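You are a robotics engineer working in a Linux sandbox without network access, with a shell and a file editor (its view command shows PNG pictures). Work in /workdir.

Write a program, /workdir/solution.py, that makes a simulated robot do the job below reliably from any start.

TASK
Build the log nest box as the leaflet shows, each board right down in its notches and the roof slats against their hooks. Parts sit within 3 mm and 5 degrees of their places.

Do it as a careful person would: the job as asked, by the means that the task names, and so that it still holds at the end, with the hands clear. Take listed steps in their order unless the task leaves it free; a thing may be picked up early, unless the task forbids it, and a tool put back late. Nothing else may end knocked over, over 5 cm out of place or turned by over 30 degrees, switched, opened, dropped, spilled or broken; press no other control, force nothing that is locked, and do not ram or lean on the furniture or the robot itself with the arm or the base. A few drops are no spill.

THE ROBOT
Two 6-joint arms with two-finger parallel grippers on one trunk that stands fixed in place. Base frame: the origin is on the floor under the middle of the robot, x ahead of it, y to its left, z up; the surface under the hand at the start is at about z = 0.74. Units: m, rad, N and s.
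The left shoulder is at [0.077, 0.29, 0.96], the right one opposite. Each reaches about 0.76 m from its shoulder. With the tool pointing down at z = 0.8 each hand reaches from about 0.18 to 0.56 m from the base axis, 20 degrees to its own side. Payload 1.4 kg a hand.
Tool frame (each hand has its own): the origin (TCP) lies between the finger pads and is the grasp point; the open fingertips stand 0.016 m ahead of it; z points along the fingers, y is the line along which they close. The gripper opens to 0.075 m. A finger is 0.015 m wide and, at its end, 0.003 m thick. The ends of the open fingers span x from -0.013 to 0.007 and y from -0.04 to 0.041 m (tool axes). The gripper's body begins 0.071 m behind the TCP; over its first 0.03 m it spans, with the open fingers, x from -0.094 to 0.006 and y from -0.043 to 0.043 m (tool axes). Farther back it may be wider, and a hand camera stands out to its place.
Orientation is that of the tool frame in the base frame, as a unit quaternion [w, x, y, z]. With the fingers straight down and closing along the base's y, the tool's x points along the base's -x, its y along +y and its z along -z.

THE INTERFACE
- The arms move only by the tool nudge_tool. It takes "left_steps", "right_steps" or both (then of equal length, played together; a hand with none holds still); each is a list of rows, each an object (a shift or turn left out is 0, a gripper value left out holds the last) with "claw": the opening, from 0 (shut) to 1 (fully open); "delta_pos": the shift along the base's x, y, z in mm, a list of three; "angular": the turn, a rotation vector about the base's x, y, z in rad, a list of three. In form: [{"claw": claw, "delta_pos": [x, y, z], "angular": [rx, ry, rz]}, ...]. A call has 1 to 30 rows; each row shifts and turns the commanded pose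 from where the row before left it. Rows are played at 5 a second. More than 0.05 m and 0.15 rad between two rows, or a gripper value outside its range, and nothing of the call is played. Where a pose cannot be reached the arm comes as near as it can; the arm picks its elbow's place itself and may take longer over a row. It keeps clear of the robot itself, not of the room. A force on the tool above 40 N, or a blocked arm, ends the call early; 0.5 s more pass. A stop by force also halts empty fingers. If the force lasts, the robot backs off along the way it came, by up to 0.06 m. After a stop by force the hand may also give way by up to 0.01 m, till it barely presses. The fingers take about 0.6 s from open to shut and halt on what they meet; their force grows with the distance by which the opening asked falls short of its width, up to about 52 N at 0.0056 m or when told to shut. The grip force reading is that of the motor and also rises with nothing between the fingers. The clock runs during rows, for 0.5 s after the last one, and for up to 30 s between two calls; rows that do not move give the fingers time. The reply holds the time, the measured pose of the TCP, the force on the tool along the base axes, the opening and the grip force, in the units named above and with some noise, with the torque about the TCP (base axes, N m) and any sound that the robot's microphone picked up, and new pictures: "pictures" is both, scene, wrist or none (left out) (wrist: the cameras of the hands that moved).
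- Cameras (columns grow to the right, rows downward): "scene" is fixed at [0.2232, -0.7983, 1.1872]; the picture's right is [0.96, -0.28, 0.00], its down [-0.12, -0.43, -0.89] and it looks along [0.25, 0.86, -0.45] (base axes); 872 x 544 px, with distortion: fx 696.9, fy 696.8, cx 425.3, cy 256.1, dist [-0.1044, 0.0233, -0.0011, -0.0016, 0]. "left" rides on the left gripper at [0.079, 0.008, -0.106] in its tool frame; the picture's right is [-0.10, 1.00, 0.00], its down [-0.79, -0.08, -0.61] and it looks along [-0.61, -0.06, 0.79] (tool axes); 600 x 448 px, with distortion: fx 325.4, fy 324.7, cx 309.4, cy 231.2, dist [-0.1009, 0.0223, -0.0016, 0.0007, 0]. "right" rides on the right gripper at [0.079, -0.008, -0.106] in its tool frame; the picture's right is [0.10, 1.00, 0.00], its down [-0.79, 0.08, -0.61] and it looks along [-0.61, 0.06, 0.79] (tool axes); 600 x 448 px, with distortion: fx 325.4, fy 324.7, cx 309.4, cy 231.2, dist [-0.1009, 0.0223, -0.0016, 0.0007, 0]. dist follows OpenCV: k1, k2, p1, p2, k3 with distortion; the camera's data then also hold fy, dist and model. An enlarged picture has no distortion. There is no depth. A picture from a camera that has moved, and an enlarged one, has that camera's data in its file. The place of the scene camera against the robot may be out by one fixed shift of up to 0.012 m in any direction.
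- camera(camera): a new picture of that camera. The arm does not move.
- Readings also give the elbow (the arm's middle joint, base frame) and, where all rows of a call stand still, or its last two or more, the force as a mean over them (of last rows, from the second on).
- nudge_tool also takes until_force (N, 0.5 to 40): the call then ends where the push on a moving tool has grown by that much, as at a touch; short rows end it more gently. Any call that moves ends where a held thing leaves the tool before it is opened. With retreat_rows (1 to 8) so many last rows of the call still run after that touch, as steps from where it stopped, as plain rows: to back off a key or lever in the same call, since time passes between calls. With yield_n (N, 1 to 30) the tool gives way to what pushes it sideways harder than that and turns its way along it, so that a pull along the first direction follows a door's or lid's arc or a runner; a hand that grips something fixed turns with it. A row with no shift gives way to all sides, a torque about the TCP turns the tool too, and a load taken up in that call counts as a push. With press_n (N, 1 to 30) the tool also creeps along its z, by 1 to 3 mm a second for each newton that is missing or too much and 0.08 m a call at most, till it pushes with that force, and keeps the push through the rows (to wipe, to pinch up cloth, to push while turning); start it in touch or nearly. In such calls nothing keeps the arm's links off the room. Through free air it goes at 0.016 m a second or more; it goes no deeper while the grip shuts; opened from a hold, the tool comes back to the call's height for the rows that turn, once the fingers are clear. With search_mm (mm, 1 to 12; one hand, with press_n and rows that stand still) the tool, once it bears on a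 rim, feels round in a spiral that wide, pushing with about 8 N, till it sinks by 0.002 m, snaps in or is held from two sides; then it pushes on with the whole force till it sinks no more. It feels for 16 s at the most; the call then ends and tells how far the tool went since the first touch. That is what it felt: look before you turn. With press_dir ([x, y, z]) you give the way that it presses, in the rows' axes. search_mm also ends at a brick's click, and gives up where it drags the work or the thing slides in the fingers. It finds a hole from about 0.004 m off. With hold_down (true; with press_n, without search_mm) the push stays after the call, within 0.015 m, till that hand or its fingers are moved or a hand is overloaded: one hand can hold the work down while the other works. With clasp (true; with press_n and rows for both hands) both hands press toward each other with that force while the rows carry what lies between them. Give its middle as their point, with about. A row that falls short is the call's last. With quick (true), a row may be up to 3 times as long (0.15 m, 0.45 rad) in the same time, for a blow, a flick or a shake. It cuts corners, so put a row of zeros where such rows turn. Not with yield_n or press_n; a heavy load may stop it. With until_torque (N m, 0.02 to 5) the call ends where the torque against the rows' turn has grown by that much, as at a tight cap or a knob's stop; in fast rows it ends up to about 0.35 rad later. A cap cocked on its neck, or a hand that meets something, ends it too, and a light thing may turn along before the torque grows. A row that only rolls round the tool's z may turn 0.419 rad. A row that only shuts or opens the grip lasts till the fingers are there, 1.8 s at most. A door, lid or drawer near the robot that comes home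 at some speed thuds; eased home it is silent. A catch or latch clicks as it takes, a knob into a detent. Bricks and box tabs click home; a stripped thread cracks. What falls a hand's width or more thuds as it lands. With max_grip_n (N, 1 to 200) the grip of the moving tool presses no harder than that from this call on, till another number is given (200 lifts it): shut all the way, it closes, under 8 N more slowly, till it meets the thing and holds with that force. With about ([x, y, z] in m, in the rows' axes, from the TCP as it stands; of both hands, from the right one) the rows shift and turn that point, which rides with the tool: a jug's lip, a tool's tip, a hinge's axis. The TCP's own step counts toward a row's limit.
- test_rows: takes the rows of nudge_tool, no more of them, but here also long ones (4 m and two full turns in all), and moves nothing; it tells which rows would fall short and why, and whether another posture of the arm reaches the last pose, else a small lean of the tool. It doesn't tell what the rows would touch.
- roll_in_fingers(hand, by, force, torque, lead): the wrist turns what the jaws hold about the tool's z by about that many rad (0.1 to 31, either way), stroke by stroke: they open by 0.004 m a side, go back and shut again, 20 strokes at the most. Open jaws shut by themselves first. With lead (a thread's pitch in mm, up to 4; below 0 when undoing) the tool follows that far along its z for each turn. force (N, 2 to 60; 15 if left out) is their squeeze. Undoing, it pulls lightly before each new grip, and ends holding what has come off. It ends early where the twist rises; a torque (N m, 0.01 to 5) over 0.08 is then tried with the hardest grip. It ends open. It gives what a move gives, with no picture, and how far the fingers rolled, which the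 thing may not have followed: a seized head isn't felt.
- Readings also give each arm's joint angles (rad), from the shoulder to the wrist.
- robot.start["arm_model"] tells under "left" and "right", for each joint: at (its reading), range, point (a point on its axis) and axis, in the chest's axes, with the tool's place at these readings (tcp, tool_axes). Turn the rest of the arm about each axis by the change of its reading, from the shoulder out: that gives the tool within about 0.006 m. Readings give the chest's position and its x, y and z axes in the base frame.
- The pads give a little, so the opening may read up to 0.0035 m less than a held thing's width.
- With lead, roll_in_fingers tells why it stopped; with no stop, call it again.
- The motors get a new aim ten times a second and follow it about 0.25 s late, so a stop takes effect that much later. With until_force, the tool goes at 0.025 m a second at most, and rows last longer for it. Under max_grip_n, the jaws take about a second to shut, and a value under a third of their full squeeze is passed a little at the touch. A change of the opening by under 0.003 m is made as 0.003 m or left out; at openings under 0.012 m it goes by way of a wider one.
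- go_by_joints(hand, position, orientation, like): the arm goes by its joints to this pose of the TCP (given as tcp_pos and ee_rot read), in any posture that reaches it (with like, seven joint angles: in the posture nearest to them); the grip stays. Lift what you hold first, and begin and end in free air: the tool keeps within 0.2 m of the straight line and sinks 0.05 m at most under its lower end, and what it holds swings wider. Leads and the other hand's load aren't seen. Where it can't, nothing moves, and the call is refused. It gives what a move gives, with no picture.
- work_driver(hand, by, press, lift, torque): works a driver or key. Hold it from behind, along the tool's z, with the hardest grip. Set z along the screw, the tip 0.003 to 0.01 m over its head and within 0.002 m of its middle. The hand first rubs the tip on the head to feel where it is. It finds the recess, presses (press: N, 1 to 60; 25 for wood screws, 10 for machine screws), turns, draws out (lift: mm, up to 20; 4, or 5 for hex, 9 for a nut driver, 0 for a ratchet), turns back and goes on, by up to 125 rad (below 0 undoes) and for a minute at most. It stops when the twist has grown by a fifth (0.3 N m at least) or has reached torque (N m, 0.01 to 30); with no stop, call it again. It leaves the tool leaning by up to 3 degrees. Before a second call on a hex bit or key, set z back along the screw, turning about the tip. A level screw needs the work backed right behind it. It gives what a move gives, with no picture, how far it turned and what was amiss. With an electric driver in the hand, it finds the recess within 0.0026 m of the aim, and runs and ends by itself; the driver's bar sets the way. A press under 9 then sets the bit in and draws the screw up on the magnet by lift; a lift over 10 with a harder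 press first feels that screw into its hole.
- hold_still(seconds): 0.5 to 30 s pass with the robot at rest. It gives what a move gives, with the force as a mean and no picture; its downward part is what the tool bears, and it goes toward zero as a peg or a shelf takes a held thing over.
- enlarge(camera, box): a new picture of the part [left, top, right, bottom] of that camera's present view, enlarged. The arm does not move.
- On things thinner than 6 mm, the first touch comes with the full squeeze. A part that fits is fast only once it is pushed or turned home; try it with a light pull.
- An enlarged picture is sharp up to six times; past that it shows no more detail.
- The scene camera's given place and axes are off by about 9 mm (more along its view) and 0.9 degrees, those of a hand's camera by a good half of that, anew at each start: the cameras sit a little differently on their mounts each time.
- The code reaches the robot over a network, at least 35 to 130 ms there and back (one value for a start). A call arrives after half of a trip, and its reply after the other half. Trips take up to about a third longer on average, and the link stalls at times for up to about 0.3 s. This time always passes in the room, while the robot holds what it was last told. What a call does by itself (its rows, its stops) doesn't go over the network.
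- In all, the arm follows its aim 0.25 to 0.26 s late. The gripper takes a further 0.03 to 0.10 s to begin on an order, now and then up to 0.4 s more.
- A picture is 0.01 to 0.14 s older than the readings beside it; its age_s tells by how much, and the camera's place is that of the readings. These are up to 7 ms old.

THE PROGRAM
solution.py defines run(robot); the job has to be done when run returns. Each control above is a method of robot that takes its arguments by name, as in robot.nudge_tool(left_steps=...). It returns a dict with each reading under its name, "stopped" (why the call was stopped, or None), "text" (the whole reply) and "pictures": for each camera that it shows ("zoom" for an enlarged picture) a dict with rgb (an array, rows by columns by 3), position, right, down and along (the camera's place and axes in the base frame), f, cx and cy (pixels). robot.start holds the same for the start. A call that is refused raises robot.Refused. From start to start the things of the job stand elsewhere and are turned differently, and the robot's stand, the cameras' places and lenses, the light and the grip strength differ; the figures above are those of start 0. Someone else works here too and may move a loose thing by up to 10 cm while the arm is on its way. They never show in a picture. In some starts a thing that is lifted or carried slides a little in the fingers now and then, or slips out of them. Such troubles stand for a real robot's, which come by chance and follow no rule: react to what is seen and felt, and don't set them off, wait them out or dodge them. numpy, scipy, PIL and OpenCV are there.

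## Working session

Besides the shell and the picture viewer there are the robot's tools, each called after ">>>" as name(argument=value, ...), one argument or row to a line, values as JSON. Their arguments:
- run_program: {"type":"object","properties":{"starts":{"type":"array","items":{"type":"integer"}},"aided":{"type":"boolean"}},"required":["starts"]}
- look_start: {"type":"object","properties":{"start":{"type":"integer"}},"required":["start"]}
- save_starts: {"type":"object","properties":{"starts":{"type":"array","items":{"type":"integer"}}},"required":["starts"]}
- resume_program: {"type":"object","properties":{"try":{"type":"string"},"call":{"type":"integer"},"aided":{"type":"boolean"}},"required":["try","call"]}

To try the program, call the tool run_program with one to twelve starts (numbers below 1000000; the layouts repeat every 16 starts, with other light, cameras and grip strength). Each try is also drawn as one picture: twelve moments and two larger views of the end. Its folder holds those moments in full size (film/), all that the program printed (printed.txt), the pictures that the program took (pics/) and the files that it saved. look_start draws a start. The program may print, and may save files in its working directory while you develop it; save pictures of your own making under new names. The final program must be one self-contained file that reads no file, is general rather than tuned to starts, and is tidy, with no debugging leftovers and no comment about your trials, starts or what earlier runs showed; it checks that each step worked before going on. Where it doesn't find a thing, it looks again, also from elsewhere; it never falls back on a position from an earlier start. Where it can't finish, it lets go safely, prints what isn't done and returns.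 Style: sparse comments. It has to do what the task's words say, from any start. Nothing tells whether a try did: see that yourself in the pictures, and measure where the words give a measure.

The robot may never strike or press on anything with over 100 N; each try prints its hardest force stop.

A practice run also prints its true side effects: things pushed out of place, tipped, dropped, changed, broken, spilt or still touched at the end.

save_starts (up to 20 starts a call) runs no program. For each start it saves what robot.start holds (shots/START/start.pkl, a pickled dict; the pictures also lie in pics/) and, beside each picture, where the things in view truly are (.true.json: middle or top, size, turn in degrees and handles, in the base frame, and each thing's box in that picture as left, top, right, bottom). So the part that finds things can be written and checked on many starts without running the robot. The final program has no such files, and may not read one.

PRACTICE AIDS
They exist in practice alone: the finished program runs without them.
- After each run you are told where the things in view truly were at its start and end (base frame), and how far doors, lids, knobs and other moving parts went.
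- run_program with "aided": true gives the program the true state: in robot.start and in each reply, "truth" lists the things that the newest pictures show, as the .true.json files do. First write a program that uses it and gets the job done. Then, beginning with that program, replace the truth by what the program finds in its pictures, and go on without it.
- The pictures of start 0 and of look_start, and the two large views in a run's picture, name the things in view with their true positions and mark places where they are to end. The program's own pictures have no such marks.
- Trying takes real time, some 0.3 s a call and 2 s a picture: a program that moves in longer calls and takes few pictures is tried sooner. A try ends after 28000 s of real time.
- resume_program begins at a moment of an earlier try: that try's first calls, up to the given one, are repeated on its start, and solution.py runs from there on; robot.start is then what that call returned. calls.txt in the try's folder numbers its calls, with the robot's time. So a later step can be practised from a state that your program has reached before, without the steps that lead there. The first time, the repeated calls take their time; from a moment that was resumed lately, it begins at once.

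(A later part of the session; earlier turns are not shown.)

```bash
cd /workdir && sed -n 561,1100p solution.py
```

```text
        offsets = np.arange(-reach - 1, reach + 1.01, 0.5)
        line = px[:, None] + offsets[None, :, None] * self.normal[:, None]
        side = 1.5 * (self.normal[:, ::-1] * [1, -1])[:, None]
        colour = np.exp(sum(self.view.lookup(line + k * side) for k in (-1, 0, 1)) / 3)
        slope = (colour[:, 4:] - colour[:, :-4]) / colour.mean(1, keepdims=True)
        unit = self.contrast / np.linalg.norm(self.contrast, axis=1, keepdims=True)
        unsigned = np.where(self.open, 0.6, 0.15)[:, None] * np.linalg.norm(slope, axis=2)
        s = np.maximum(np.einsum("nkc,nc->nk", slope, unit), unsigned)
        peak = np.where((s[:, 1:-1] > s[:, :-2]) & (s[:, 1:-1] >= s[:, 2:]), s[:, 1:-1], 0)
        best = np.argsort(-peak, axis=1)[:, :3]
        a, b, c = (np.take_along_axis(s, best + k, 1) for k in range(3))
        fine = np.clip(0.5 * (a - c) / np.minimum(a - 2 * b + c, -1e-9), -0.5, 0.5)
        self.found = np.sum(px * self.normal, 1)[:, None] + offsets[best + 3] + 0.5 * fine
        strength = np.take_along_axis(peak, best, 1)
        self.strength = np.clip((strength - 0.03) / 0.12, 0, 1) * np.sqrt(strength / (strength[:, :1] + 1e-9))

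    def residuals(self, scale):
        """The miss in pixels of the likeliest candidate of each point, and how much to believe it."""
        miss = self.found - np.sum(self.view.project(self.points())[0] * self.normal, 1)[:, None]
        belief = self.strength / (1 + (miss / scale) ** 2) ** 2
        pick = belief.argmax(1)[:, None]
        return np.take_along_axis(miss, pick, 1)[:, 0], np.take_along_axis(belief, pick, 1)[:, 0]

    def gradients(self):
        """The points, and how each one's pixel moves along its normal as it moves in the room."""
        points, R = self.points(), self.view.camera.T[:3, :3]
        c = (points - self.view.eye) @ R
        g = np.c_[self.normal, -np.sum(self.normal * c[:, :2], 1) / c[:, 2]] * self.view.f / c[:, 2:]
        return points, g @ R.T

    def scores(self, points):
        """For each row of trial places (one for every point), how much like these edges the picture is there."""
        parts = np.c_[self.contrast.mean(1), 2 * (self.contrast[:, 0] - self.contrast[:, 1])]
        channel = np.abs(parts).argmax(1)
        toward = self.normal * np.sign(parts[np.arange(len(parts)), channel])[:, None]
        direction, at = np.round(np.arctan2(toward[:, 1], toward[:, 0]) / (30 * DEG)).astype(int), self.view.halved(points)
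        same, opposite = (self.view.edge_maps[(channel * 12 + (direction + k) % 12, *at)] for k in (0, 6))
        return np.maximum(same, 0.6 * self.open * opposite) @ self.weight / (self.weight.sum() + 3)

    def tally(self):
        """For each body: how much edge should show, and how much of it does."""
        self.match(3)
        n = len(self.targets)
        return np.bincount(self.owner, self.weight, n), np.bincount(self.owner, self.residuals(1.5)[1] * self.weight, n)

    def agreement(self):
        """The share of the edges that shows: of all, and of those that fix the first body along its length."""
        self.match(3)
        belief, slope = self.residuals(1.5)[1], self.gradients()[1]
        lengthwise = self.weight * (np.abs(slope @ self.targets[0].T[:3, 0]) > 0.25 * np.linalg.norm(slope, axis=1))
        return belief @ self.weight / (self.weight.sum() + 3), belief @ lengthwise / (lengthwise.sum() + 1)


def solve(view, bodies, others, means, covariance, stages=((8, 3.0), (4, 1.5), (3, 1.0))):
    """Moves the camera and the bodies to fit the picture, given their joint prior. Returns the new covariance."""
    things, information = [view.camera] + bodies, np.linalg.inv(covariance)
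    for reach, scale in stages:
        edges = Edges(view, bodies, others)
        edges.match(reach)
        rows = np.arange(len(edges.owner))
        # Bright faces look a little wider than they are; that must not pass for nearness.
        glare = np.eye(len(bodies))[edges.owner] * np.sign(edges.contrast.sum(1, keepdims=True))
        for step in range(5):
            miss, belief = edges.residuals(scale * max(1.0, 2.0 - 0.5 * step))
            points, slope = edges.gradients()
            origins = np.array([b.T[:3, 3] for b in bodies])[edges.owner]
            J = np.zeros((len(rows), len(things), 6))
            J[:, 0] = -np.c_[slope, np.cross(points - view.eye, slope)]
            J[rows, edges.owner + 1] = np.c_[slope, np.cross(points - origins, slope)]
            J, w = J.reshape(len(rows), 6 * len(things)), belief * edges.weight / (1.5 * scale) ** 2
            J -= glare @ ((glare.T * w) @ J / (np.abs(glare.T) @ w + 1)[:, None])
            H = information + J.T @ (J * w[:, None])
            pull = information @ np.concatenate([difference(T, t.T) for T, t in zip(means, things)])
            for thing, d in zip(things, np.linalg.solve(H, pull + J.T @ (miss * w)).reshape(-1, 6)):
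                thing.T = nudged(thing.T, d)
    return np.linalg.inv(H)


def likeliest_motion(edges, T, covariance, samples=3000):
    """Tries motions of all the edges about T, drawn from a covariance, and returns the best as a transform."""
    edges.keep(np.arange(len(edges.owner)) % (len(edges.owner) // 160 + 1) == 0)
    levers, random = edges.points() - T[:3, 3], np.random.default_rng(0)
    root, best = np.linalg.cholesky(covariance), np.zeros((1, 6))
    for width in (1.3, 0.4, 0.15):
        z = np.vstack([best, best[np.arange(samples) % len(best)] + width * random.standard_normal((samples, 6))])
        d = z @ root.T
        moved = levers @ Rotation.from_rotvec(d[:, 3:]).as_matrix().transpose(0, 2, 1) + d[:, None, :3] + T[:3, 3]
        best = z[np.argsort(0.002 * (z * z).sum(1) - edges.scores(moved))[:10]]
    return nudged(T, root @ best[0]) @ inv(T)


def on_table(spots):
    return (spots[..., 0] > 0.1) & (spots[..., 0] < 0.75) & (np.abs(spots[..., 1]) < 0.65)


def resting_guesses(view, segment, shape, rest, height):
    """Poses of a resting shape that lay one of its long upper edges on a straight edge in the picture."""
    rays = view.rays(segment)
    n = np.cross(*rays)
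    ends = apply(shift(z=height) @ rest, shape.edges)
    long = np.linalg.norm(ends[:, 1] - ends[:, 0], axis=1) > 0.07
    upper = ends[:, :, 2].max(1) > height + 0.011
    seen = set()
    for a, b in ends[long & upper]:
        u, middle = b - a, (a + b) / 2
        ray = rays.mean(0)
        on = view.eye + ray * (middle[2] - view.eye[2]) / ray[2]
        ratio = -n[2] * u[2] / (norm(n[:2]) * norm(u[:2]) + 1e-12)
        if abs(ratio) > 1 or ray[2] > -0.15:
            continue
        for sign in (1, -1):
            yaw = math.atan2(n[1], n[0]) - math.atan2(u[1], u[0]) + sign * math.acos(ratio)
            T = turn(Z * yaw)
            T = pose(on - apply(T, middle)) @ T @ shift(z=height) @ rest
            key = tuple(np.round(np.r_[T[:3, 3], np.sort(apply(T, shape.corners)[:, 0])[:8]], 4))
            if key not in seen:
                seen.add(key)
                yield T, np.cross(n, Z) / norm(n[:2])


def tumbled_guesses(view, segments, shape, count):
    """Random poses, at any tilt and height, that lay a long edge of a shape on one of some straight edges in the picture."""
    def unit(v):
        return v / np.linalg.norm(v, axis=-1, keepdims=True)

    def frames(origin, x, y):
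        return pose(origin, np.stack([x, y, np.cross(x, y)], -1))

    long = [(a, b) for a, b in shape.edges if norm(b - a) > 0.07]
    long += [(b, a) for a, b in long]
    local = np.array([inv(frames((a + b) / 2, unit(b - a), Y)) for a, b in long])
    which, rays = RANDOM.integers(len(long), size=count), view.rays(RANDOM.choice(segments, count))
    ends = view.ground(rays, MAT + RANDOM.exponential(0.06, (count, 1, 1)) % 0.2)
    spare = np.linalg.norm(np.diff(long, axis=1)[which, 0], axis=1) - np.linalg.norm(ends[:, 1] - ends[:, 0], axis=1)
    slide = np.outer(spare * RANDOM.uniform(-1, 1, count).clip(-0.5, 0.5), X)
    angles = np.c_[RANDOM.standard_cauchy(count) * 3 * DEG, RANDOM.uniform(0, 2 * math.pi, count)]
    lines = frames(ends.mean(1), unit(ends[:, 1] - ends[:, 0]), unit(np.cross(rays[:, 0], rays[:, 1])))
    return lines @ pose(slide, Rotation.from_euler("YX", angles).as_matrix()) @ local[which]


class Seeker:
    """Seeks a shape in any pose, by the edges and shades in a picture that the known bodies do not account for."""

    def __init__(self, view, shape, others):
        self.view, self.shape, self.others = view, shape, others
        size, blot = view.edge_maps.shape[1:], np.ones((3, 3))
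        pixels = np.indices(size)[::-1].reshape(2, -1).T * 2 + 0.5
        self.depth, index = np.reshape(cast(view.eye, view.rays(pixels), view.riders + others)[:2], (2, *size))
        self.depth[[0, -1]] = self.depth[:, [0, -1]] = 0
        known = (index == 0).astype(np.uint8)
        known[view.halved(Edges(view, others, spacing=2.0).points())] = 1
        known = cv2.dilate(known, blot)
        self.maps = np.minimum(view.edge_maps.reshape(4, 6, *size).max(0) - 0.13, 0.3 - 0.25 * known)
        self.patches = cv2.dilate(alike(view.tone[::2, ::2], shape.shades[0]).astype(np.uint8), blot) > 0
        spots = view.ground(view.rays(np.linspace(view.segments[:, 0], view.segments[:, 1], 9)), MAT + 0.02)
        fresh = self.patches[view.halved(spots)] & (known[view.halved(spots)] == 0)
        self.segments = view.segments[(fresh.mean(0) > 0.4) & on_table(spots[4])]

    def scores(self, poses):
        view, shape, R, origin = self.view, self.shape, poses[:, :3, :3].transpose(0, 2, 1), poses[:, None, :3, 3]
        middles, main = shape.rim.mean(1), shape.pieces[0]
        toward = middles + 0.01 * ((view.eye - origin) @ poses[:, :3, :3] - middles)
        facing = shape.distance(toward.reshape(-1, 3)).reshape(toward.shape[:2]) > 0.0002
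        step = view.project(shape.rim[:, 1] @ R + origin)[0] - view.project(shape.rim[:, 0] @ R + origin)[0]
        direction = np.round(np.arctan2(step[..., 0], -step[..., 1]) / (30 * DEG)).astype(int) % 6
        inner = shape.core[2 * len(main):3 * len(main)] if shape is SLAT else shape.core[::3]
        points = np.vstack([middles, inner]) @ R + origin
        at, depth, n = view.halved(points), view.project(points)[1], len(middles)
        shown = depth < self.depth[at] + 0.004
        edges = self.maps[direction, at[0][:, :n], at[1][:, :n]] * np.linalg.norm(step, axis=2) * depth[:, :n] / view.f
        crosswise = np.ptp(shape.rim[..., 0], axis=1) < 0.003
        return (edges * facing * shown[:, :n]) @ (1 + crosswise) - 0.2 * (shown & ~self.patches[at])[:, n:].mean(1)

    def best(self, poses, count, apart):
        """The poses that score highest, of those that rest on something and differ from each other."""
        poses = poses[(lowest(self.shape, poses) > MAT - 0.008) & on_table(poses[:, :3, 3])]
        scores = np.concatenate([self.scores(some) for some in np.array_split(poses, 1 + len(poses) // 1000)])
        poses = poses[np.argsort(-scores)[:1500]]
        room = clearance(self.shape, poses, self.others)
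        poses = poses[(room > -0.005) & ((room < 0.01) | (lowest(self.shape, poses) < MAT + 0.015))]
        marks, chosen = np.sort(poses[:, :3, :3] @ self.shape.corners.T) + poses[:, :3, 3:], []
        while len(poses) and len(chosen) < count:
            chosen.append(poses[0])
            far = np.abs(marks - marks[0]).max((1, 2)) > apart
            poses, marks = poses[far], marks[far]
        return np.reshape(chosen, (-1, 4, 4))

    def seek(self):
        if not len(self.segments):
            return []
        poses = self.best(tumbled_guesses(self.view, self.segments, self.shape, 80000), 50, 0.012)
        for size, count in ((1.0, 30), (0.6, 20), (0.3, 12)):
            poses = np.repeat(poses, 200, 0)
            steps = RANDOM.standard_normal((len(poses), 7)) * RANDOM.uniform(0, size, (len(poses), 1))
            poses[:, :3, 3] += 0.003 * steps[:, :3] + 0.04 * steps[:, 6:] * (poses[:, :3, 3] - self.view.eye)
            poses[:, :3, :3] = poses[:, :3, :3] @ Rotation.from_rotvec(steps[:, 3:6] * [0.2, 0.05, 0.05]).as_matrix()
            poses = self.best(poses, count, 0.008)
        return poses


def purity(view, bodies, others):
    """The share of what should show of some bodies that has their shades."""
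    corners = view.project(np.vstack([apply(b.T, b.shape.corners) for b in bodies]))[0].clip(0, view.size - 1)
    pixels = np.stack(np.meshgrid(*np.linspace(corners.min(0), corners.max(0), 28).T), -1).reshape(-1, 2)
    rays, tones = view.rays(pixels), view.lookup(pixels[None])[0]
    depth, index, _, shades = cast(view.eye, rays, bodies + [b for b in others if b not in bodies] + view.riders)
    low = view.eye[2] + rays[:, 2] * depth.clip(0, 9) < MAT + 0.01
    racked = [low & (b.shape is not SLAT and b.T[2, 2] > 0.9) for b in bodies]
    weight = sum((index == k) * np.where(hidden, 0.01, 1) for k, hidden in enumerate(racked))
    return (weight @ alike(tones, shades) + 5e-6) / (weight.sum() + 1e-5)


def other_side_up(view, body, others):
    """A slat has the same outline either way up; only its pale batten tells."""
    flipped, others = Body(SLAT, body.T @ shift(z=SLAT.high[2]) @ turn(X * math.pi)), [b for b in others if b is not body]
    return body.shape is SLAT and purity(view, [flipped], others) > max(purity(view, [body], others) + 0.1, 0.75)


# ---------------------------------------------------------------- what is known, and how well

class Belief:
    """A Kalman filter over the arms' errors and the poses of cameras and parts. Parents come before their riders."""

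    def __init__(self):
        self.sizes, self.P = {}, np.zeros((0, 0))

    def block(self, thing):
        start = sum(self.sizes[t] for t in itertools.takewhile(lambda t: t is not thing, self.sizes))
        return slice(start, start + self.sizes[thing])

    def add(self, thing, covariance):
        self.sizes[thing], self.P = len(covariance), block_diag(self.P, covariance)
        return thing

    def drop(self, thing):
        block = self.block(thing)
        self.P = np.delete(np.delete(self.P, block, 0), block, 1)
        del self.sizes[thing]

    def blur(self, thing, covariance, keep=1.0):
        block = self.block(thing)
        self.P[block] *= np.reshape(keep, (-1, 1))
        self.P[:, block] *= keep
        self.P[block, block] += covariance

    def sway(self, shares, covariance):
        """Blurs several riders of one parent by a common motion, of which each takes its share."""
        J = np.zeros((len(self.P), 6))
        for thing, share in shares.items():
            J[self.block(thing)] = share * carry(thing.local[:3, 3])
        self.P += J @ covariance @ J.T

    def refresh(self):
        for thing in self.sizes:
            thing.refresh()

    def spread(self, thing):
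        """How unsure a body's place on its parent is (m)."""
        return math.sqrt(np.diag(self.P)[self.block(thing)][:3].sum())

    def jacobian(self, thing):
        J = np.zeros((6, len(self.P)))
        J[:, self.block(thing)] = thing.levers()
        return J + carry(thing.T[:3, 3] - thing.parent.T[:3, 3]) @ self.jacobian(thing.parent) if thing.parent else J

    def between(self, thing, other):
        """The covariance of one thing's pose as seen from another."""
        J = self.jacobian(thing) - carry(thing.T[:3, 3] - other.T[:3, 3]) @ self.jacobian(other)
        return J @ self.P @ J.T

    def prior(self, things):
        """The things' joint prior, as poses, covariance and the gain that leads back to the state."""
        found = [t.T for t in things]
        self.refresh()
        means, J = [t.T for t in things], np.vstack([self.jacobian(t) for t in things])
        for thing, T in zip(things, found):
            thing.T = T
        S = J @ self.P @ J.T
        return means, S, np.linalg.solve(S, J @ self.P).T

    def absorb(self, things, covariance):
        """Takes in the poses that the things have been fitted to, and their covariance."""
        means, S, gain = self.prior(things)
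        step = gain @ np.concatenate([difference(t.T, T) for t, T in zip(things, means)])
        self.P -= gain @ (S - covariance) @ gain.T
        self.P = (self.P + self.P.T) / 2
        for thing in self.sizes:
            thing.correct(step[self.block(thing)])
        self.refresh()


# ---------------------------------------------------------------- one arm

class Slipped(Exception):
    """A step did not go as planned; the scene has to be looked at again."""


class Arm:
    """Moves one hand to true poses. Its errors: joint offsets, sag per N m, backlash, the base's place, and the rest."""
    OFFSET, SAG, LASH, BASE, REST = slice(0, 6), slice(6, 12), slice(12, 18), slice(18, 24), slice(24, 30)
    USUAL = 1e-3 * np.ravel([[0, 0, 0, 55, 0, 0], [0, 0.8, 1, 12, 4, 0], [-2, 0, 0, 0, -1, 0], [15, 0, -2, 0, -7, 0], [0] * 6])
    SPREAD = 1e-3 * np.ravel([[20, 15, 15, 35, 50, 50], [0, 1, 1.5, 6, 5, 0], [1.5, 0, 0, 0, 1, 1], [7, 7, 6, 6, 6, 0],
                              [1.2, 1.2, 1.2, 5, 5, 5]])
    parent = None

    def __init__(self, robot, side, belief):
        start = robot.start
        self.robot, self.side, self.belief = robot, side, belief
        self.sign = 1 if side == "left" else -1
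        self.chain = Chain(start["arm_model"][side], start["chest position"])
        self.errors, self.lash, self.trim = self.USUAL.copy(), np.zeros(6), np.zeros(6)
        self.held, self.width, self.mat, self.setbacks, self.adrift = None, 0.0, (None, 0), [], False
        self.read = self.command = self.reading(start)
        self.q, self.gap, self.T = self.chain.inverse(self.read), start[side + "_finger_gap"], self.truly(self.read)
        self.mount = inv(self.read) @ camera_pose(start["pictures"][side])
        belief.add(self, np.diag(self.SPREAD ** 2))
        self.camera = belief.add(Body(None, self.T @ self.mount, self), scatter((3, 3, 7), 0.35, self.mount))
        first = View(start["pictures"][side], self.camera)
        self.lens = first.f, first.centre, first.size

    def reading(self, reply):
        return pose(reply[self.side + "_tcp_pos"], Rotation.from_quat(np.roll(reply[self.side + "_ee_rot"], -1)).as_matrix())

    def load(self, q):
        """Roughly the torque that gravity puts on each joint."""
        T, points, axes = self.chain.frames(q)
        places = np.array([points[1:3].mean(0), points[2:4].mean(0), points[4], apply(T, [-0.04, 0, -0.12])])
        weights = np.outer([13.0, 9.0, 4.5, 10.0], -Z)
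        return np.array([np.cross(places[k:] - p, weights[k:]).sum(0) @ a for k, p, a in zip((0, 0, 1, 2, 3, 3), points, axes)])

    def bent(self, q):
        return q + self.errors[self.OFFSET] + self.errors[self.SAG] * self.load(q) + self.errors[self.LASH] * self.lash

    def truly(self, read):
        q = self.chain.inverse(read)
        T = nudged(read, difference(self.chain.forward(self.bent(q)), self.chain.forward(q)))
        return nudged(T, carry(T[:3, 3] - self.chain.point[0]) @ self.errors[self.BASE] + self.errors[self.REST])

    def aim(self, T):
        """What the readings say when the tool is truly at T."""
        read = T
        for _ in range(3):
            read = nudged(read, difference(T, self.truly(read)))
        return read

    def joints_for(self, T):
        """Roughly the joint readings at any array of true poses, and the reach that each leaves to spare."""
        q, reach = self.chain.solve(pose(-self.errors[self.BASE][:3]) @ T)
        return q - self.bent(self.q) + self.q, reach

    def poses_for(self, q):
        return pose(self.errors[self.BASE][:3]) @ self.chain.forward(q + self.bent(self.q) - self.q)

    def slack(self, T, spare=0.012):
        """How far true poses stay from the joints' ends, from the shoulder, and from a straight elbow."""
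        q, reach = self.joints_for(T)
        out = np.linalg.norm((T @ np.r_[self.chain.wrist_in_tool, 1])[..., :2] - self.chain.point[0, :2], axis=-1)
        # The robot limits the joints by their readings; their stops limit the true angles.
        error = self.bent(self.q) - self.q
        low, high = self.chain.low + np.maximum(0.02 - error, 0), self.chain.high - np.maximum(0.02 + error, 0)
        return np.min([reach - spare, out - 0.17, 0.2 * np.minimum(q - low, high - q).min(-1)], 0)

    def reluctance(self, T):
        """A cost for tool poses like those at which something has gone wrong before."""
        gaps = [np.linalg.norm((T - bad)[..., :3, :] * [4, 4, 4, 70], axis=(-2, -1)) for bad in self.setbacks]
        return sum(5 * np.exp(-gap ** 2 / 2) for gap in gaps)

    @property
    def hand(self):
        return Body(make_hand(round(self.gap / MM)), self.T)

    def bodies(self, T):
        """The hand and the forearm with the tool at T."""
        return [Body(self.hand.shape, T)] + [Body(LIMB, pose(p)) for p in self.chain.forearm(T[None])[:, 0]]

    def levers(self):
        T, points, axes = self.chain.frames(self.bent(self.q))
        J = np.c_[np.cross(axes, T[:3, 3] - points), axes].T
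        return np.c_[J, J * self.load(self.q), J * self.lash, carry(T[:3, 3] - points[0]), np.eye(6)]

    def correct(self, d):
        self.errors += d

    def refresh(self):
        self.T = self.truly(self.read)

    def sense(self, read):
        """Takes a new reading; the part of the error that no joint explains fades with the way gone."""
        d, q = difference(read, self.read), self.chain.inverse(read)
        keep = np.ones(30)
        keep[self.REST] = math.exp(-norm(d[:3]) / 0.2 - norm(d[3:]))
        self.errors *= keep
        self.belief.blur(self, np.diag(self.SPREAD ** 2 * (1 - keep ** 2)), keep)
        self.lash = np.clip(self.lash + (q - self.q) / 0.004, -1, 1)
        self.read, self.q = read, q
        self.belief.refresh()

    def flex(self, mm, degrees):
        """Allows for bending that the readings don't show."""
        self.belief.blur(self, block_diag(np.zeros((24, 24)), scatter(mm, degrees)))

    def view(self, spot=None):
        """A new picture of all that the camera sees, or of what is around a spot."""
        f, centre, size = self.lens
        box = np.array([[0, 0], size])
        if spot is not None:
            ray = apply(inv(self.camera.T), spot)
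            half = min(0.125 * f / ray[2], size[1] / 2)
            box = np.clip(centre + f * ray[:2] / ray[2], half, size - half) + [[-half], [half]]
        picture = self.robot.enlarge(camera=self.side, box=box.astype(int).ravel().tolist())["pictures"]["zoom"]
        self.sense(camera_pose(picture) @ inv(self.mount))
        view = View(picture, self.camera, self.hand.shape)
        self.mat = view.balance(*self.mat)
        return view

    def play(self, poses, gap=None, **options):
        """Runs through commanded poses, a row each. Returns why it stopped early, if it did."""
        for first in range(0, len(poses), 30):
            rows, command = [], self.command
            for T in poses[first:first + 30]:
                d, command = difference(T, command), T
                rows.append({"delta_pos": (d[:3] / MM).tolist(), "angular": d[3:].tolist()})
                if gap is not None:
                    rows[-1]["claw"] = min(gap / 0.075, 1.0)
            reply = self.robot.nudge_tool(**{self.side + "_steps": rows}, **options)
            self.command, self.gap = command, reply[self.side + "_finger_gap"]
            self.sense(self.reading(reply))
            if reply["stopped"] or "out of reach" in reply["text"]:
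                self.command, self.adrift = self.read, not reply["stopped"]
                return reply["stopped"] or "out of reach"
        return None

    def anchor(self):
        """After a row has fallen short, the robot's own aim is not known; this sets it anew."""
        if not self.adrift and norm((self.command - self.read)[:3, 3]) < 0.045:
            return
        goal = self.chain.feasible(self.read)
        quaternion, like = np.roll(Rotation.from_matrix(goal[:3, :3]).as_quat(), 1), np.insert(self.q, 2, 0)
        with contextlib.suppress(self.robot.Refused):
            reply = self.robot.go_by_joints(hand=self.side, position=goal[:3, 3].tolist(),
                                            orientation=quaternion.tolist(), like=like.tolist())
            self.sense(self.reading(reply))
            self.command, self.adrift = self.read if reply["stopped"] else goal, False

    def rows(self, joints, step):
        """Commanded poses along straight legs in joint space, easing in and out of the whole way."""
        joints = np.array(joints)
        fine = np.vstack([np.linspace(a, b, 8, endpoint=False) for a, b in zip(joints, joints[1:])] + [joints[-1]])
        poses = self.chain.forward(fine)
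        moves = np.array([difference(b, a) for a, b in zip(poses, poses[1:])])
        way = np.cumsum(np.maximum(np.linalg.norm(moves[:, :3], axis=1) / step, np.linalg.norm(moves[:, 3:], axis=1) / 0.13))
        count = int(way[-1] + 1.7)
        sizes = np.minimum(1.0, 0.55 * (1 + np.minimum(np.arange(count), np.arange(count)[::-1])))
        sizes = sizes if sizes.sum() >= way[-1] else np.r_[sizes[:1], 1.0, sizes[1:]]
        marks = np.cumsum(sizes) / sizes.sum() * way[-1]
        return self.chain.forward(np.transpose([np.interp(marks, np.r_[0, way], column) for column in fine.T]))

    def move(self, *stations, step=0.04, gap=None):
        """Goes through true poses by the joints."""
        self.trim = np.zeros(6)
        self.anchor()
        joints = self.chain.limited(np.array([self.command] + [self.aim(T) for T in stations]))
        return self.play(self.rows(joints, step), gap)

    def glide(self, *stations, step=0.012, gap=None, **options):
        """Goes through true poses in straight lines."""
        self.anchor()
        poses = [self.command]
        for T in stations:
            goal = nudged(self.aim(T), self.trim)
            d = difference(goal, poses[-1])
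            poses += between(poses[-1], goal, 1 + int(max(norm(d[:3]), 0.25 * norm(d[3:])) / step))
        return self.play(self.chain.feasible(np.array(poses[1:])), gap, **options)

    def miss(self, T):
        d = difference(T, self.T)
        return norm(d[:3] * [1, 1, 0.4]) + 0.04 * norm(d[3:])

    def allow_for_lag(self, gain=1.0, axes=(0, 1, 2, 3, 4, 5)):
        """Lets later glides make up for how far friction and weight now keep the tool from its command."""
        self.trim[list(axes)] = np.clip(gain * difference(self.command, self.read), -0.012, 0.012)[list(axes)]

    def line_up(self, T, heights):
        """Comes down toward a true pose by these heights, until the tool is on the line that leads there."""
        for height in heights:
            self.allow_for_lag()
            self.glide(raised(T, height * MM))
            d = difference(T, self.T)
            aside = np.cross(d[:3], (raised(T, 1.0) - T)[:3, 3])
            if math.hypot(norm(aside), 0.05 * d[5]) < 0.0007:
                break
        self.allow_for_lag(0.9)

    def grip(self, gap, **options):
        return self.play([self.command], gap, **options)


# ---------------------------------------------------------------- finding and following the parts

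ON_MAT, ANYHOW = scatter((30, 30, 0.3), (0.25, 0.25, 15)), scatter((30, 30, 8), (6, 6, 15))

SEEN, SURE = 15, 60
CELL, CORNER, SPAN = 0.005, np.array([0.1, -0.45]), (120, 180)
CELLS = np.c_[CORNER + CELL * (np.indices(SPAN).reshape(2, -1).T + 0.5), np.full(np.prod(SPAN), MAT)]


def turning(mm):
    return scatter((mm, 0.5, mm), (1, 1.5 * mm, 1))


def sliding(part):
    held = isinstance(part.parent, Arm)
    return scatter((28, 0.3, 0.3), 0.3, part.local) + (scatter((3, 0, 3), (0, 3, 0)) if held else scatter((1, 1, 0), (0, 0, 1)))


def tumbled(shape, T):
    d = difference(T, shape.settled(T))
    return d[2] > 0.012 or norm(d[3:]) > 9 * DEG


class Bench:
    """The parts that have been seen, kept up to date from the hands' cameras."""

    def __init__(self, robot):
        self.belief = Belief()
        self.arms = [Arm(robot, side, self.belief) for side in ("left", "right")]
        self.votes, self.site, self.last_lost, self.checked = np.zeros(len(CELLS)), np.eye(4), None, []

    @property
    def parts(self):
        return [t for t in self.belief.sizes if isinstance(t, Body) and t.shape in KIT]

    def other(self, arm):
        return self.arms[arm is self.arms[0]]

    def surroundings(self, view):
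        return self.parts + [self.other(view.camera.parent).hand]

    def attach(self, part, parent, local, covariance):
        """From now on the part rides on this parent, or on nothing."""
```

```bash
cd /workdir && sed -n 1101,1560p solution.py
```

```text
        self.belief.drop(part)
        part.parent, part.local = parent, local
        self.belief.add(part, covariance)
        self.belief.refresh()

    def family(self, body):
        return [body] + [p for p in self.parts if p.parent is body]

    def buried(self, part):
        return bool(part.slot) and any(p.slot and min(p.slot.stage, 6) > part.slot.stage for p in self.parts)

    def fit(self, view, bodies, others):
        """Fits camera and bodies to the picture without yet believing it; returns their covariance."""
        means, covariance, _ = self.belief.prior([view.camera] + bodies)
        return solve(view, bodies, others, means, covariance)

    def align(self, view, bodies, others, move_camera):
        """A coarse search, for when the bodies may show many pixels from where they are expected."""
        edges = Edges(view, bodies, others)
        if not len(edges.owner):
            return
        lead = bodies[np.bincount(edges.owner, edges.weight).argmax()]
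        covariance = self.belief.between(lead, view.camera)
        reach = np.sqrt(np.trace(covariance[:3, :3]) + 0.003 * np.trace(covariance[3:, 3:]))
        if reach * view.f / norm(lead.T[:3, 3] - view.eye) > 4:
            motion = likeliest_motion(edges, lead.T, covariance)
            riding = [p for p in self.parts if p.parent is view.camera.parent]
            for thing in [view.camera] + riding if move_camera else bodies:
                thing.T = (inv(motion) if move_camera else motion) @ thing.T

    def see_fingers(self, view):
        """Finds where the camera really sits on its hand."""
        hand, arm = view.hand, view.camera.parent
        fingers, view.hand = self.belief.add(Body(hand, arm.T, arm), scatter(0.3, 0.1)), None
        self.align(view, [fingers], [], True)
        covariance = self.fit(view, [fingers], [])
        if Edges(view, [fingers]).agreement()[0] > 0.5:
            self.belief.absorb([view.camera, fingers], covariance)
        self.belief.drop(fingers)
        self.belief.refresh()
        view.hand = hand

    def follow(self, view):
        """Fits the known parts to a picture. Returns those it confirms and those it contradicts."""
        parts, others, doubted = self.parts, self.surroundings(view), []
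        due = Edges(view, parts, others).tally()[0] if parts else []
        seen = [p for p, d in zip(parts, due) if d > 4]
        while seen:
            self.belief.refresh()
            fixed = [p for p in seen if not isinstance(p.parent, Arm)]
            for group in [fixed] + [[p] for p in seen if p not in fixed or p.parent and self.belief.spread(p) > 0.003]:
                if group:
                    self.align(view, group, others, group is fixed)
            covariance = self.fit(view, seen, others)
            leads = [p.parent if self.buried(p) else p for p in seen]
            due, shown = np.array(Edges(view, seen, others).tally()) @ [[a is b for a in leads] for b in leads]
            poor = [s < 0.35 * d or s < 0.6 * d and purity(view, self.family(p), others) < 0.35
                    for p, d, s in zip(leads, due, shown)]
            if not any(poor):
                self.belief.absorb([view.camera] + seen, covariance)
                for part, gain in zip(seen, shown - 0.5 * due):
                    part.trust, part.doubts = min(part.trust + gain, 100), 0 if gain > 10 else part.doubts
                break
            doubted += [p for p, bad, d in zip(leads, poor, due) if bad and d > 15]
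            seen = [p for p, bad in zip(seen, poor) if not bad]
        self.belief.refresh()
        return seen, [p for p in dict.fromkeys(doubted) if not any(q.parent is p and q.slot for q in seen)]

    def relocate(self, view, part, spreads, share, way=0.0):
        """Seeks a part all over some spreads. Takes the best place some way off where over this share of its edges shows."""
        family, others, before, start = self.family(part), self.surroundings(view), self.belief.P, part.T
        things, trials = [view.camera] + family, []
        for spread in spreads:
            self.belief.P = before.copy()
            self.belief.blur(part, spread)
            self.align(view, family, others, False)
            covariance = self.fit(view, family, others)
            due, shown = np.sum(Edges(view, family, others).tally(), 1)
            elsewhere = norm((part.T - start)[:3, 3]) >= way
            if elsewhere and shown > share * due + 3 + 3 * (share < 0.6) and purity(view, family, others) > 0.5:
                trials.append((shown - share * due, self.belief.P, [t.T for t in things], covariance))
            self.belief.refresh()
        self.belief.P = before
        if trials:
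            _, self.belief.P, poses, covariance = max(trials, key=lambda t: t[0])
            for thing, T in zip(things, poses):
                thing.T = T
            self.belief.absorb(things, covariance)
        return bool(trials)

    def refind(self, view, part):
        """Seeks a part that does not show where it was thought to be."""
        if isinstance(part.parent, Arm):
            spreads = [turning(5), turning(12)]
        elif part.shape is FLOOR:
            spreads = [scatter((k, k, 0.1), (0.1, 0.1, 2 + k / 6)) for k in (8, 18, 35, 50)]
        else:
            spreads = [scatter(7, 6)]
        return self.relocate(view, part, spreads + [sliding(part)], 0.48 if isinstance(part.parent, Arm) else 0.6)

    def recheck(self, view, part):
        """A part that has slid along its length still shows its long edges, so its ends are tried elsewhere, too."""
        due, shown = np.sum(Edges(view, [part], self.surroundings(view)).tally(), 1)
        share = shown / (due + 1e-9)
        if isinstance(part.parent, Arm):
            spreads = [turning(5)] * int(share < 0.62 and due > 30) + [sliding(part)] * int(due > 60)
            self.relocate(view, part, spreads, max(share + 0.08, 0.5), 0.003)
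        elif part.shape is not FLOOR and (due > 60 or not part.parent):
            moved = self.relocate(view, part, [sliding(part)], max(share + 0.03, 0.6), 0.005)
            if not (moved or part.parent) and part.trust < SURE and share < 0.72 and due > 30:
                others = [p for p in self.surroundings(view) if p is not part]
                part.trust = min(part.trust, max(shown - 0.33 * due, SEEN + 1))
                self.try_out(view, part.shape, Seeker(view, part.shape, others).seek())

    def rate(self, view, body, others):
        """How far the picture speaks for a fitted body; nothing if it speaks against it."""
        edges = Edges(view, [body], others)
        (whole, ends), pure = edges.agreement(), purity(view, [body], others)
        likely = whole > 0.6 and ends > 0.42 and pure > 0.7 and not other_side_up(view, body, others)
        return (whole * pure - 0.4) * edges.weight.sum() * likely, whole * pure

    def trials(self, view, shape, T):
        """Fits a guessed part, flat on the mat if that will do, else anyhow. Yields the fits that the picture bears out."""
        rivals = [p for p in self.parts if overlap(Body(shape, T), p)]
        others, flat = [p for p in self.parts if p not in rivals], shape.settled(T)
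        if any(p.parent for p in rivals):
            return
        for mean, covariance, handicap in [(flat, ON_MAT, 1.0)] * (not tumbled(shape, T)) + [(T, ANYHOW, 0.92)]:
            body = self.belief.add(Body(shape, mean), covariance)
            self.fit(view, [body], others)
            fitted = self.fit(view, [body], others)
            rating, share = self.rate(view, body, others)
            poses, rivals = (body.T, view.camera.T), [p for p in self.parts if p is not body and overlap(body, p)]
            self.belief.drop(body)
            self.belief.refresh()
            if rating > sum(p.trust for p in rivals) and not any(p.parent for p in rivals):
                yield share * rating ** 0.1 * handicap, rating, mean, covariance, poses, fitted, rivals
            if not 0.25 < share < 0.8:
                break

    def try_out(self, view, shape, guesses):
        """Keeps the best fit of some guesses at a part, if there is one."""
        trials = [trial for T in guesses for trial in self.trials(view, shape, T)]
        if trials:
            _, rating, mean, covariance, poses, fitted, rivals = max(trials, key=lambda t: t[0])
            body = self.belief.add(Body(shape, mean), covariance)
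            body.trust, (body.T, view.camera.T) = rating, poses
            self.belief.absorb([view.camera, body], fitted)
            for rival in rivals:
                self.forget(rival)
        return bool(trials)

    def forget(self, part):
        self.last_lost = part.T[:3, 3]
        for body in self.family(part):
            self.belief.drop(body)

    def unexplained(self, view, segment):
        """The tones beside a straight edge, unless known parts or the hand account for it."""
        across = np.diff(segment, axis=0)[0, ::-1] * [1, -1]
        pixels = np.linspace(*segment, 7)[1:-1, None] + np.outer((-3, 3), across / norm(across))
        hit = cast(view.eye, view.rays(pixels.reshape(-1, 2)), self.parts + view.riders)[1].reshape(5, 2) >= 0
        return np.median(view.lookup(pixels), 0)[hit.mean(0) < 0.5] if hit.any(1).mean() < 0.7 else np.zeros((0, 3))

    def guesses(self, view, shapes):
        """Likely poses of parts on the straight edges that no known part explains, best first."""
        found, slides = [], np.arange(-0.066, 0.067, 0.003)
        for segment in view.segments:
            spot = view.ground(view.rays(segment.mean(0)), MAT + 0.02)
            if not on_table(spot) or norm(spot - view.eye) > 0.6:
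                continue
            tones = self.unexplained(view, segment)
            for shape, rest in [(s, rest) for s in shapes if alike(tones, s.shades[0]).any() for rest in s.rests]:
                for T, along in resting_guesses(view, segment, shape, rest, MAT):
                    moves = np.outer(slides, along)[:, None]
                    cover = view.patches[shape][view.halved(apply(T, shape.skin[::3]) + moves)].mean(1)
                    if cover.max() > 0.55:
                        edges = Edges(view, [Body(shape, T)], spacing=9.0)
                        scores = edges.scores(edges.points() + moves) * cover * (edges.weight.sum() > 10)
                        T = pose(moves[scores.argmax(), 0]) @ T
                        if view.frames(shape, T):
                            found.append((scores.max(), shape, T, rest, segment))
        return sorted(found, key=lambda g: -g[0])

    def discover(self, view, shapes):
        """Adds the parts of these shapes that the picture shows and that are not known yet."""
        camera, failed = view.camera.T, []
        for score, shape, T, rest, segment in self.guesses(view, shapes):
            if score < 0.12 or len(failed) > 12:
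                break
            again = any(r is rest and norm(T[:3, 3] - p) < 0.012 for r, p in failed)
            again |= any(p.shape is shape and overlap(Body(shape, T), p) for p in self.parts)
            if again or not len(self.unexplained(view, segment)):
                continue
            if not self.try_out(view, shape, [T]):
                failed.append((rest, T[:3, 3]))
            elif norm(rotvec(view.camera.T @ inv(camera))) > DEG:
                return self.discover(view, shapes)

    def missing(self):
        return [s for s in KIT if sum(p.shape is s and p.trust > SEEN for p in self.parts) < s.count]

    def prune(self):
        """Forgets what was barely seen, and the least trusted of a kind that there are too many of."""
        for shape in KIT:
            ranked = sorted((p for p in self.parts if p.shape is shape), key=lambda p: (not p.parent, -p.trust))
            for rank, part in enumerate(ranked):
                if not part.parent and (rank >= shape.count or part.trust < SEEN):
                    self.forget(part)

    def chart(self, view):
        """Notes where the picture shows bare mat."""
        pixels, depth = view.project(CELLS)
        shown = np.flatnonzero(view.inside(pixels) & (depth > 0) & (np.linalg.norm(CELLS - view.eye, axis=1) < 0.45))
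        shown = shown[cast(view.eye, CELLS[shown] - view.eye, self.surroundings(view) + view.riders)[1] < 0]
        if len(shown):
            patch = view.lookup(pixels[shown][:, None] + 3.0 * (np.indices((3, 3)).reshape(2, -1).T - 1)) @ SHADE
            bare = np.all(np.abs(patch.mean(1)) < [0.9, 0.035, 0.035], 1) & (np.ptp(patch[..., 0], axis=1) < 0.14)
            weight = np.minimum((0.3 / depth[shown]) ** 2, 3)
            self.votes[shown] = self.votes[shown] * 0.85 ** weight + np.where(bare, weight, -weight)

    def chart_under(self, part):
        """Notes that the mat is bare under a part that lies flat on it."""
        away = part.shape.distance(apply(inv(part.T), CELLS + 0.005 * Z))
        free = ((self.votes > 0) | (away < 0.002)).astype(np.uint8).reshape(SPAN)
        self.votes[(cv2.morphologyEx(free, cv2.MORPH_CLOSE, np.ones((3, 3))).ravel() > 0) & (away < 0.012)] = 2

    def bare(self, part, poses):
        """The share of a part's outline that would be over bare mat at each of these poses."""
        free = self.votes.reshape(SPAN) > 0
        points = np.kron([[1], [1.06]], part.shape.skin) @ poses[:, :2, :3].transpose(0, 2, 1) + poses[:, None, :2, 3]
        return free[tuple(((points - CORNER) / CELL).astype(int).clip(0, np.subtract(SPAN, 1)).T)].mean(0)

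    def inland(self, poses):
        """How far poses are inside the mat's outline."""
        mat = cv2.morphologyEx((self.votes > 0).reshape(SPAN).astype(np.uint8), cv2.MORPH_OPEN, np.ones((2, 2)))
        sides = ConvexHull(CELLS[mat.ravel() >= mat.max(), :2]).equations
        return -(poses[:, :2, 3] @ sides[:, :2].T + sides[:, 2]).max(1)

    def peril(self, poses):
        """A cost for holding a part where it would fall off the table or onto the house."""
        gaps = [np.linalg.norm(poses[:, :2, 3] - p.T[:2, 3], axis=1) for p in self.parts if p.shape is FLOOR]
        return 80 * np.maximum(0.07 - self.inland(poses), 0) + sum(25 * np.maximum(0.19 - gap, 0) for gap in gaps)

    def watch(self, arm, part):
        """Takes an enlarged picture of one part from afar. Returns whether it shows where the part is."""
        arm.flex(0.1, 0.03)
        view = arm.view(part.T[:3, 3] - 0.01 * Z)
        seen, doubted = self.follow(view)
        if part in seen and isinstance(part.parent, Arm):
            self.recheck(view, part)
        return part in seen or part in doubted and self.refind(view, part)

    def look(self, arm, search=False, fingers=False, focus=None):
        """Takes a picture and brings all up to date. Returns the parts that it confirms."""
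        view = arm.view()
        if fingers:
            self.see_fingers(view)
        seen, doubted = self.follow(view)
        for part in sorted(doubted, key=lambda p: bool(p.parent)):
            if part in seen or part not in self.parts:
                continue
            if (part.parent in seen or part.parent not in doubted) and self.refind(view, part):
                seen += self.family(part)
            elif part.parent or len(self.family(part)) > 1:
                part.doubts += 1
            else:
                self.forget(part)
                search = True
        for part in dict.fromkeys(seen):
            part.doubts = 0
            if not part.parent and other_side_up(view, part, self.surroundings(view)):
                self.forget(part)
                search = True
            elif part is focus or part is arm.held:
                self.recheck(view, part)
        if search and not fingers:
            for shape in self.missing():
                resting = [guess[2] for guess in self.guesses(view, [shape])[:4]]
                self.try_out(view, shape, [*resting, *Seeker(view, shape, self.surroundings(view)).seek()])
        if search:
            self.discover(view, KIT if fingers else self.missing())
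        self.chart(view)
        return [p for p in seen if p in self.parts]


# ---------------------------------------------------------------- the house, and ways to take hold of its parts

Slot = collections.namedtuple("Slot", "shape local stage spare", defaults=[0.0])
Grasp = collections.namedtuple("Grasp", "tool width opening cost")
Hold = collections.namedtuple("Hold", "arm grasp twin")

LEANS = {0: 0.1, -10: 0.0, -20: 0.1, -30: 0.4, -38: 0.9, -46: 2.0, 10: 0.5, 20: 1.0, 30: 1.6, 38: 2.6}
HOVER, HANDOVER, HOPELESS = 0.045, 6.0, 40.0


def make_slots():
    """Where the parts belong on the floor, in the leaflet's order."""
    slots = []
    for k in range(5):
        board = shift(y=52 * MM, z=(34.8 + 20 * k) * MM)
        slots += [Slot(BOARD, turn(Z * (90 * (k + 1) + side) * DEG) @ board, k) for side in (0, 180)]
    slots += [Slot(GABLE, shift(y=side * MM, z=115 * MM), 5) for side in (52, -52)]
    for stage, up, spare in ((6, 19, 3.5), (7, 57, 11.5)):
        slat = shift(72 * MM, 0, 132 * MM) @ turn(Y * 35 * DEG) @ shift(-up * MM) @ turn(Z * 90 * DEG)
        slots += [Slot(SLAT, turn(Z * side * DEG) @ slat, stage, spare * MM) for side in (0, 180)]
    return slots + [Slot(RIDGE, shift(z=159.8 * MM) @ turn(Z * 90 * DEG), 8)]


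def make_grasps(width, places, margins, rolls=(0,), yaws=(0,), leans=LEANS, cost=0.0, rank=0.2):
    """Grasps with the fingertips at (x, y, z) mm, in a part's axes rolled about its length, at various leans of the hand."""
    from_tips = shift(-1.5 * MM, 0, -16 * MM)
    hands = {lean: shift(z=0.06 * MM * abs(lean)) @ DOWN @ turn(Y * lean * DEG) @ from_tips for lean in leans}
    return [Grasp(turn(X * roll * DEG) @ pose(np.array(place) * MM) @ turn(Z * yaw * DEG) @ hands[lean],
                  width * MM, min(width + margin, 75) * MM, cost + LEANS[lean] + rank * k + (margins[0] - margin) * 0.08)
            for (k, place), margin, roll, yaw, lean in itertools.product(enumerate(places), margins, rolls, yaws, leans)]


def make_ends(width, x, z, margins):
    """Grasps at a part's end, which leave room for the other hand."""
    return [grasp for side, leans in ((-x, (-20, -30, -38, -46)), (x, (0, 10, 20, 30)))
            for grasp in make_grasps(width, [(side, 0, z)], margins, leans=leans, cost=0.5)]


def make_pickups():
    """Grasps that are good only for lifting a part that has fallen over and passing it to the other hand."""
    pick, both = functools.partial(make_grasps, cost=0.5, rank=0), (0, 180)
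    ears = [(x, y, -3) for y in (17, -21) for x in (65.25, -65.25)]
    return {
        BOARD: (pick(39.5, [(x, 0, -4) for x in (36, -36, 65, -65)], (18, 10), [-90])
                + pick(13.5, ears[:2], (9,), [-90], [90], (0, 10, 20, 30), cost=1.5)
                + pick(13.5, ears[2:], (9,), [-90], [90], (-20, -30, -38), cost=1.5)),
        GABLE: pick(62.8, [(9, -31.4, -4), (-9, -31.4, -4)], (12,), [-90], both),
        SLAT: (pick(38, [(x, 0, -8) for x in (40, -40, 62, -62)], (18, 9), [180])
               + pick(11.5, [(x, -3.7, -3) for x in (0, 40, -40, 62, -62)], (22, 10), [-90])),
        RIDGE: (pick(12.5, [(x, -31, 10) for x in (40, -40, 62, -62)], (16,), [-90], both)
                + pick(12, [(36, 0, -16), (-36, 0, -16)], (20,), [180])),
    }


def make_shoves(shape, side):
    """Places at a resting part's rear end from which the fingertips can push it along, or to one side."""
    shoves, tip = [], shift(z=16 * MM)
    for rest in shape.rests:
        corners = apply(rest, shape.corners) / MM
        low, high = corners.min(0), corners.max(0)
        middle, width = (low[1] + high[1]) / 2, high[1] - low[1]
        places = [(low[0] + (9 if side else -gap), middle - side * (width / 2 + gap), min(0.3 * high[2], 12))
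                  for gap in (15, 9, 22)]
        grasps = [] if side else make_grasps(0, places[:1], (round(0.45 * width), 0), yaws=(0, 180))
        for grasp in make_grasps(0, places, (0,), yaws=range(0, 360, 45), leans=(0, -20, -38, 20), cost=1.5):
            grasps += [grasp._replace(tool=grasp.tool @ tip @ turn(X * cant * DEG) @ inv(tip)) for cant in (0, 30, -30)]
        shoves += [grasp._replace(tool=inv(rest) @ grasp.tool) for grasp in grasps]
    return shoves


def pushed(T, side, way):
    """The motion of a part at T whose rear end is pushed this far."""
    along = T[:3, 0] * [1, 1, 0]
    pivot = pose(T[:3, 3] + 0.07 * along)
    return pivot @ turn(Z * -side * way / 0.13) @ inv(pivot) if side else pose(way * along)


SLOTS = make_slots()
GRASPS = {
    FLOOR: make_grasps(12, [(x, y, 17.5) for x in (-15, 10) for y in (52, -52)], (20,)),
    BOARD: make_grasps(12, [(-15, 0, -3), (0, 0, -3), (-30, 0, -3), (15, 0, -3)], (22,)),
    GABLE: make_grasps(12, [(-27, 0, 20), (24, 0, 20), (-38, 0, 16)], (22,)),
    SLAT: make_grasps(38, [(-15, 0, -1.5), (0, 0, -1.5), (-32, 0, -1.5), (15, 0, -1.5)], (18, 9)),
    RIDGE: make_grasps(42, [(-15, 0, 25.5), (0, 0, 25.5), (-32, 0, 25.5), (20, 0, 25.5)], (18, 9)),
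}
ENDS = {BOARD: make_ends(12, 56, -5, (22,)), GABLE: make_ends(12, 52, 12, (22,)),
        SLAT: make_ends(38, 56, -2, (18, 9)), RIDGE: make_ends(42, 56, 23, (18,))}
PICKUPS = {shape: GRASPS[shape] + ENDS[shape] + more for shape, more in make_pickups().items()}
SHOVES = {side: {shape: make_shoves(shape, side) for shape in PICKUPS} for side in (0, 1, -1)}
TAPS = {SLAT: [grasp for grasp in SHOVES[0][SLAT] if abs(grasp.tool[0, 1]) < 0.1 and grasp.tool[2, 2] < -0.55]}


def tool_poses(shape, T, grasps):
    """The tool's pose for every twin pose of a part and every grasp."""
    return T[..., None, None, :, :] @ shape.twins[:, None] @ np.array([g.tool for g in grasps])


def raised(T, height):
    """Tool poses backed off as nearly upward as the fingers can slide along what lies between them."""
    away = Z - T[..., :3, 1] * T[..., 2:3, 1]
    T = T.copy()
    T[..., :3, 3] += height * away / (np.linalg.norm(away, axis=-1, keepdims=True) + 1e-9)
    return T


def backed(T, way):
    return T @ shift(z=-way)


def overreach(shape, poses):
    """How far a shape goes into the space behind the mat, where the leaflet leans."""
    return np.maximum(-lowest(shape, turn(Y * 63 * DEG) @ shift(-0.57, 0, -MAT) @ poses), 0)


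def room_for(arm, hand, tools, obstacles):
    """How far the hand and the forearm stay from the obstacles at each of these poses."""
    room, forearm = clearance(hand, tools, obstacles), arm.chain.forearm(tools)
    for body in obstacles:
        points = apply(inv(body.T), forearm.reshape(-1, 3))
        room = np.minimum(room, body.shape.distance(points).reshape(forearm.shape[:2]).min(0) - 0.04)
    # The robot guards its trunk by its readings, not by where the hand truly is.
    return np.minimum(room, clearance(hand, arm.chain.forward(arm.joints_for(tools)[0]), [Body(TRUNK, np.eye(4))]))


def strain(arm, tools, least=0.003):
    """What it costs the arm to come down to each of these tool poses, for all that its reach says."""
    slack = np.minimum(arm.slack(tools), arm.slack(raised(tools, HOVER)) + 0.002)
    cost = 40 * np.maximum(0.025 - slack, 0) + arm.reluctance(tools)
    return np.where((slack > least) & (tools[..., 2, 2] < -0.5), cost, np.inf)


def crowding(arm, gap, tools, obstacles, ground=MAT, least=0.003):
    """The same for the room around the hand."""
    hand, way = make_hand(round(gap / MM)), np.concatenate([raised(tools, h) for h in (0, 0.02, HOVER)])
    room = room_for(arm, hand, way, obstacles).reshape(3, -1).min(0)
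    cost = 120 * np.maximum(0.012 - room, 0) + 30 * overreach(hand, tools)
    return np.where((room > least) & (lowest(hand, tools) > ground - 0.002), cost, np.inf)


def reach_costs(arm, shape, T, table=GRASPS, least=0.003):
    return np.array([g.cost for g in table[shape]]) + strain(arm, tool_poses(shape, T, table[shape]), least)


def grasp_costs(arm, shape, T, obstacles, table=GRASPS):
    """What each twin pose and grasp of a part at T costs this arm."""
    costs, tools = reach_costs(arm, shape, T, table), tool_poses(shape, T, table[shape])
    openings = np.array([g.opening for g in table[shape]])
    for gap in set(openings):
        which = np.isfinite(costs) & (openings == gap)
        if which.any():
            costs[which] += crowding(arm, gap, tools[which], obstacles, min(lowest(shape, T), MAT))
    return costs


def transfer_costs(picks, places):
    """The cost of bringing each part to each slot, from each arm's costs by grasp at both ends."""
    direct = [(a[:, None, :b.shape[-1]] + b[..., None, :, :]).min(-1) for a, b in zip(picks, places)]
    passed = np.min(picks, (0, -1))[:, None] + np.min(places, (0, -1))[..., None, :] + HANDOVER
    return np.minimum(np.min(direct + [passed], 0), HOPELESS)


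def site_costs(arms, sites, parts):
    """How awkward the building would be with the floor at each of these sites."""
    total = np.zeros(len(sites))
    for shape in (BOARD, GABLE, SLAT, RIDGE):
        some = [p for p in parts if p.shape is shape]
        if not some:
            continue
        slots = sites[:, None] @ np.array([s.local for s in SLOTS if s.shape is shape])
        picks = [np.array([grasp_costs(arm, shape, p.T, [], PICKUPS).min(0) for p in some]) for arm in arms]
        chunks = np.array_split(slots, 1 + len(slots) // 40)
        places = [np.concatenate([reach_costs(arm, shape, c, least=0.008).min(-2) for c in chunks]) for arm in arms]
        total += [c[linear_sum_assignment(c)].sum() for c in transfer_costs(picks, places)]
        total += HOPELESS * np.isinf(np.min(places, (0, 3))).sum(1)
```

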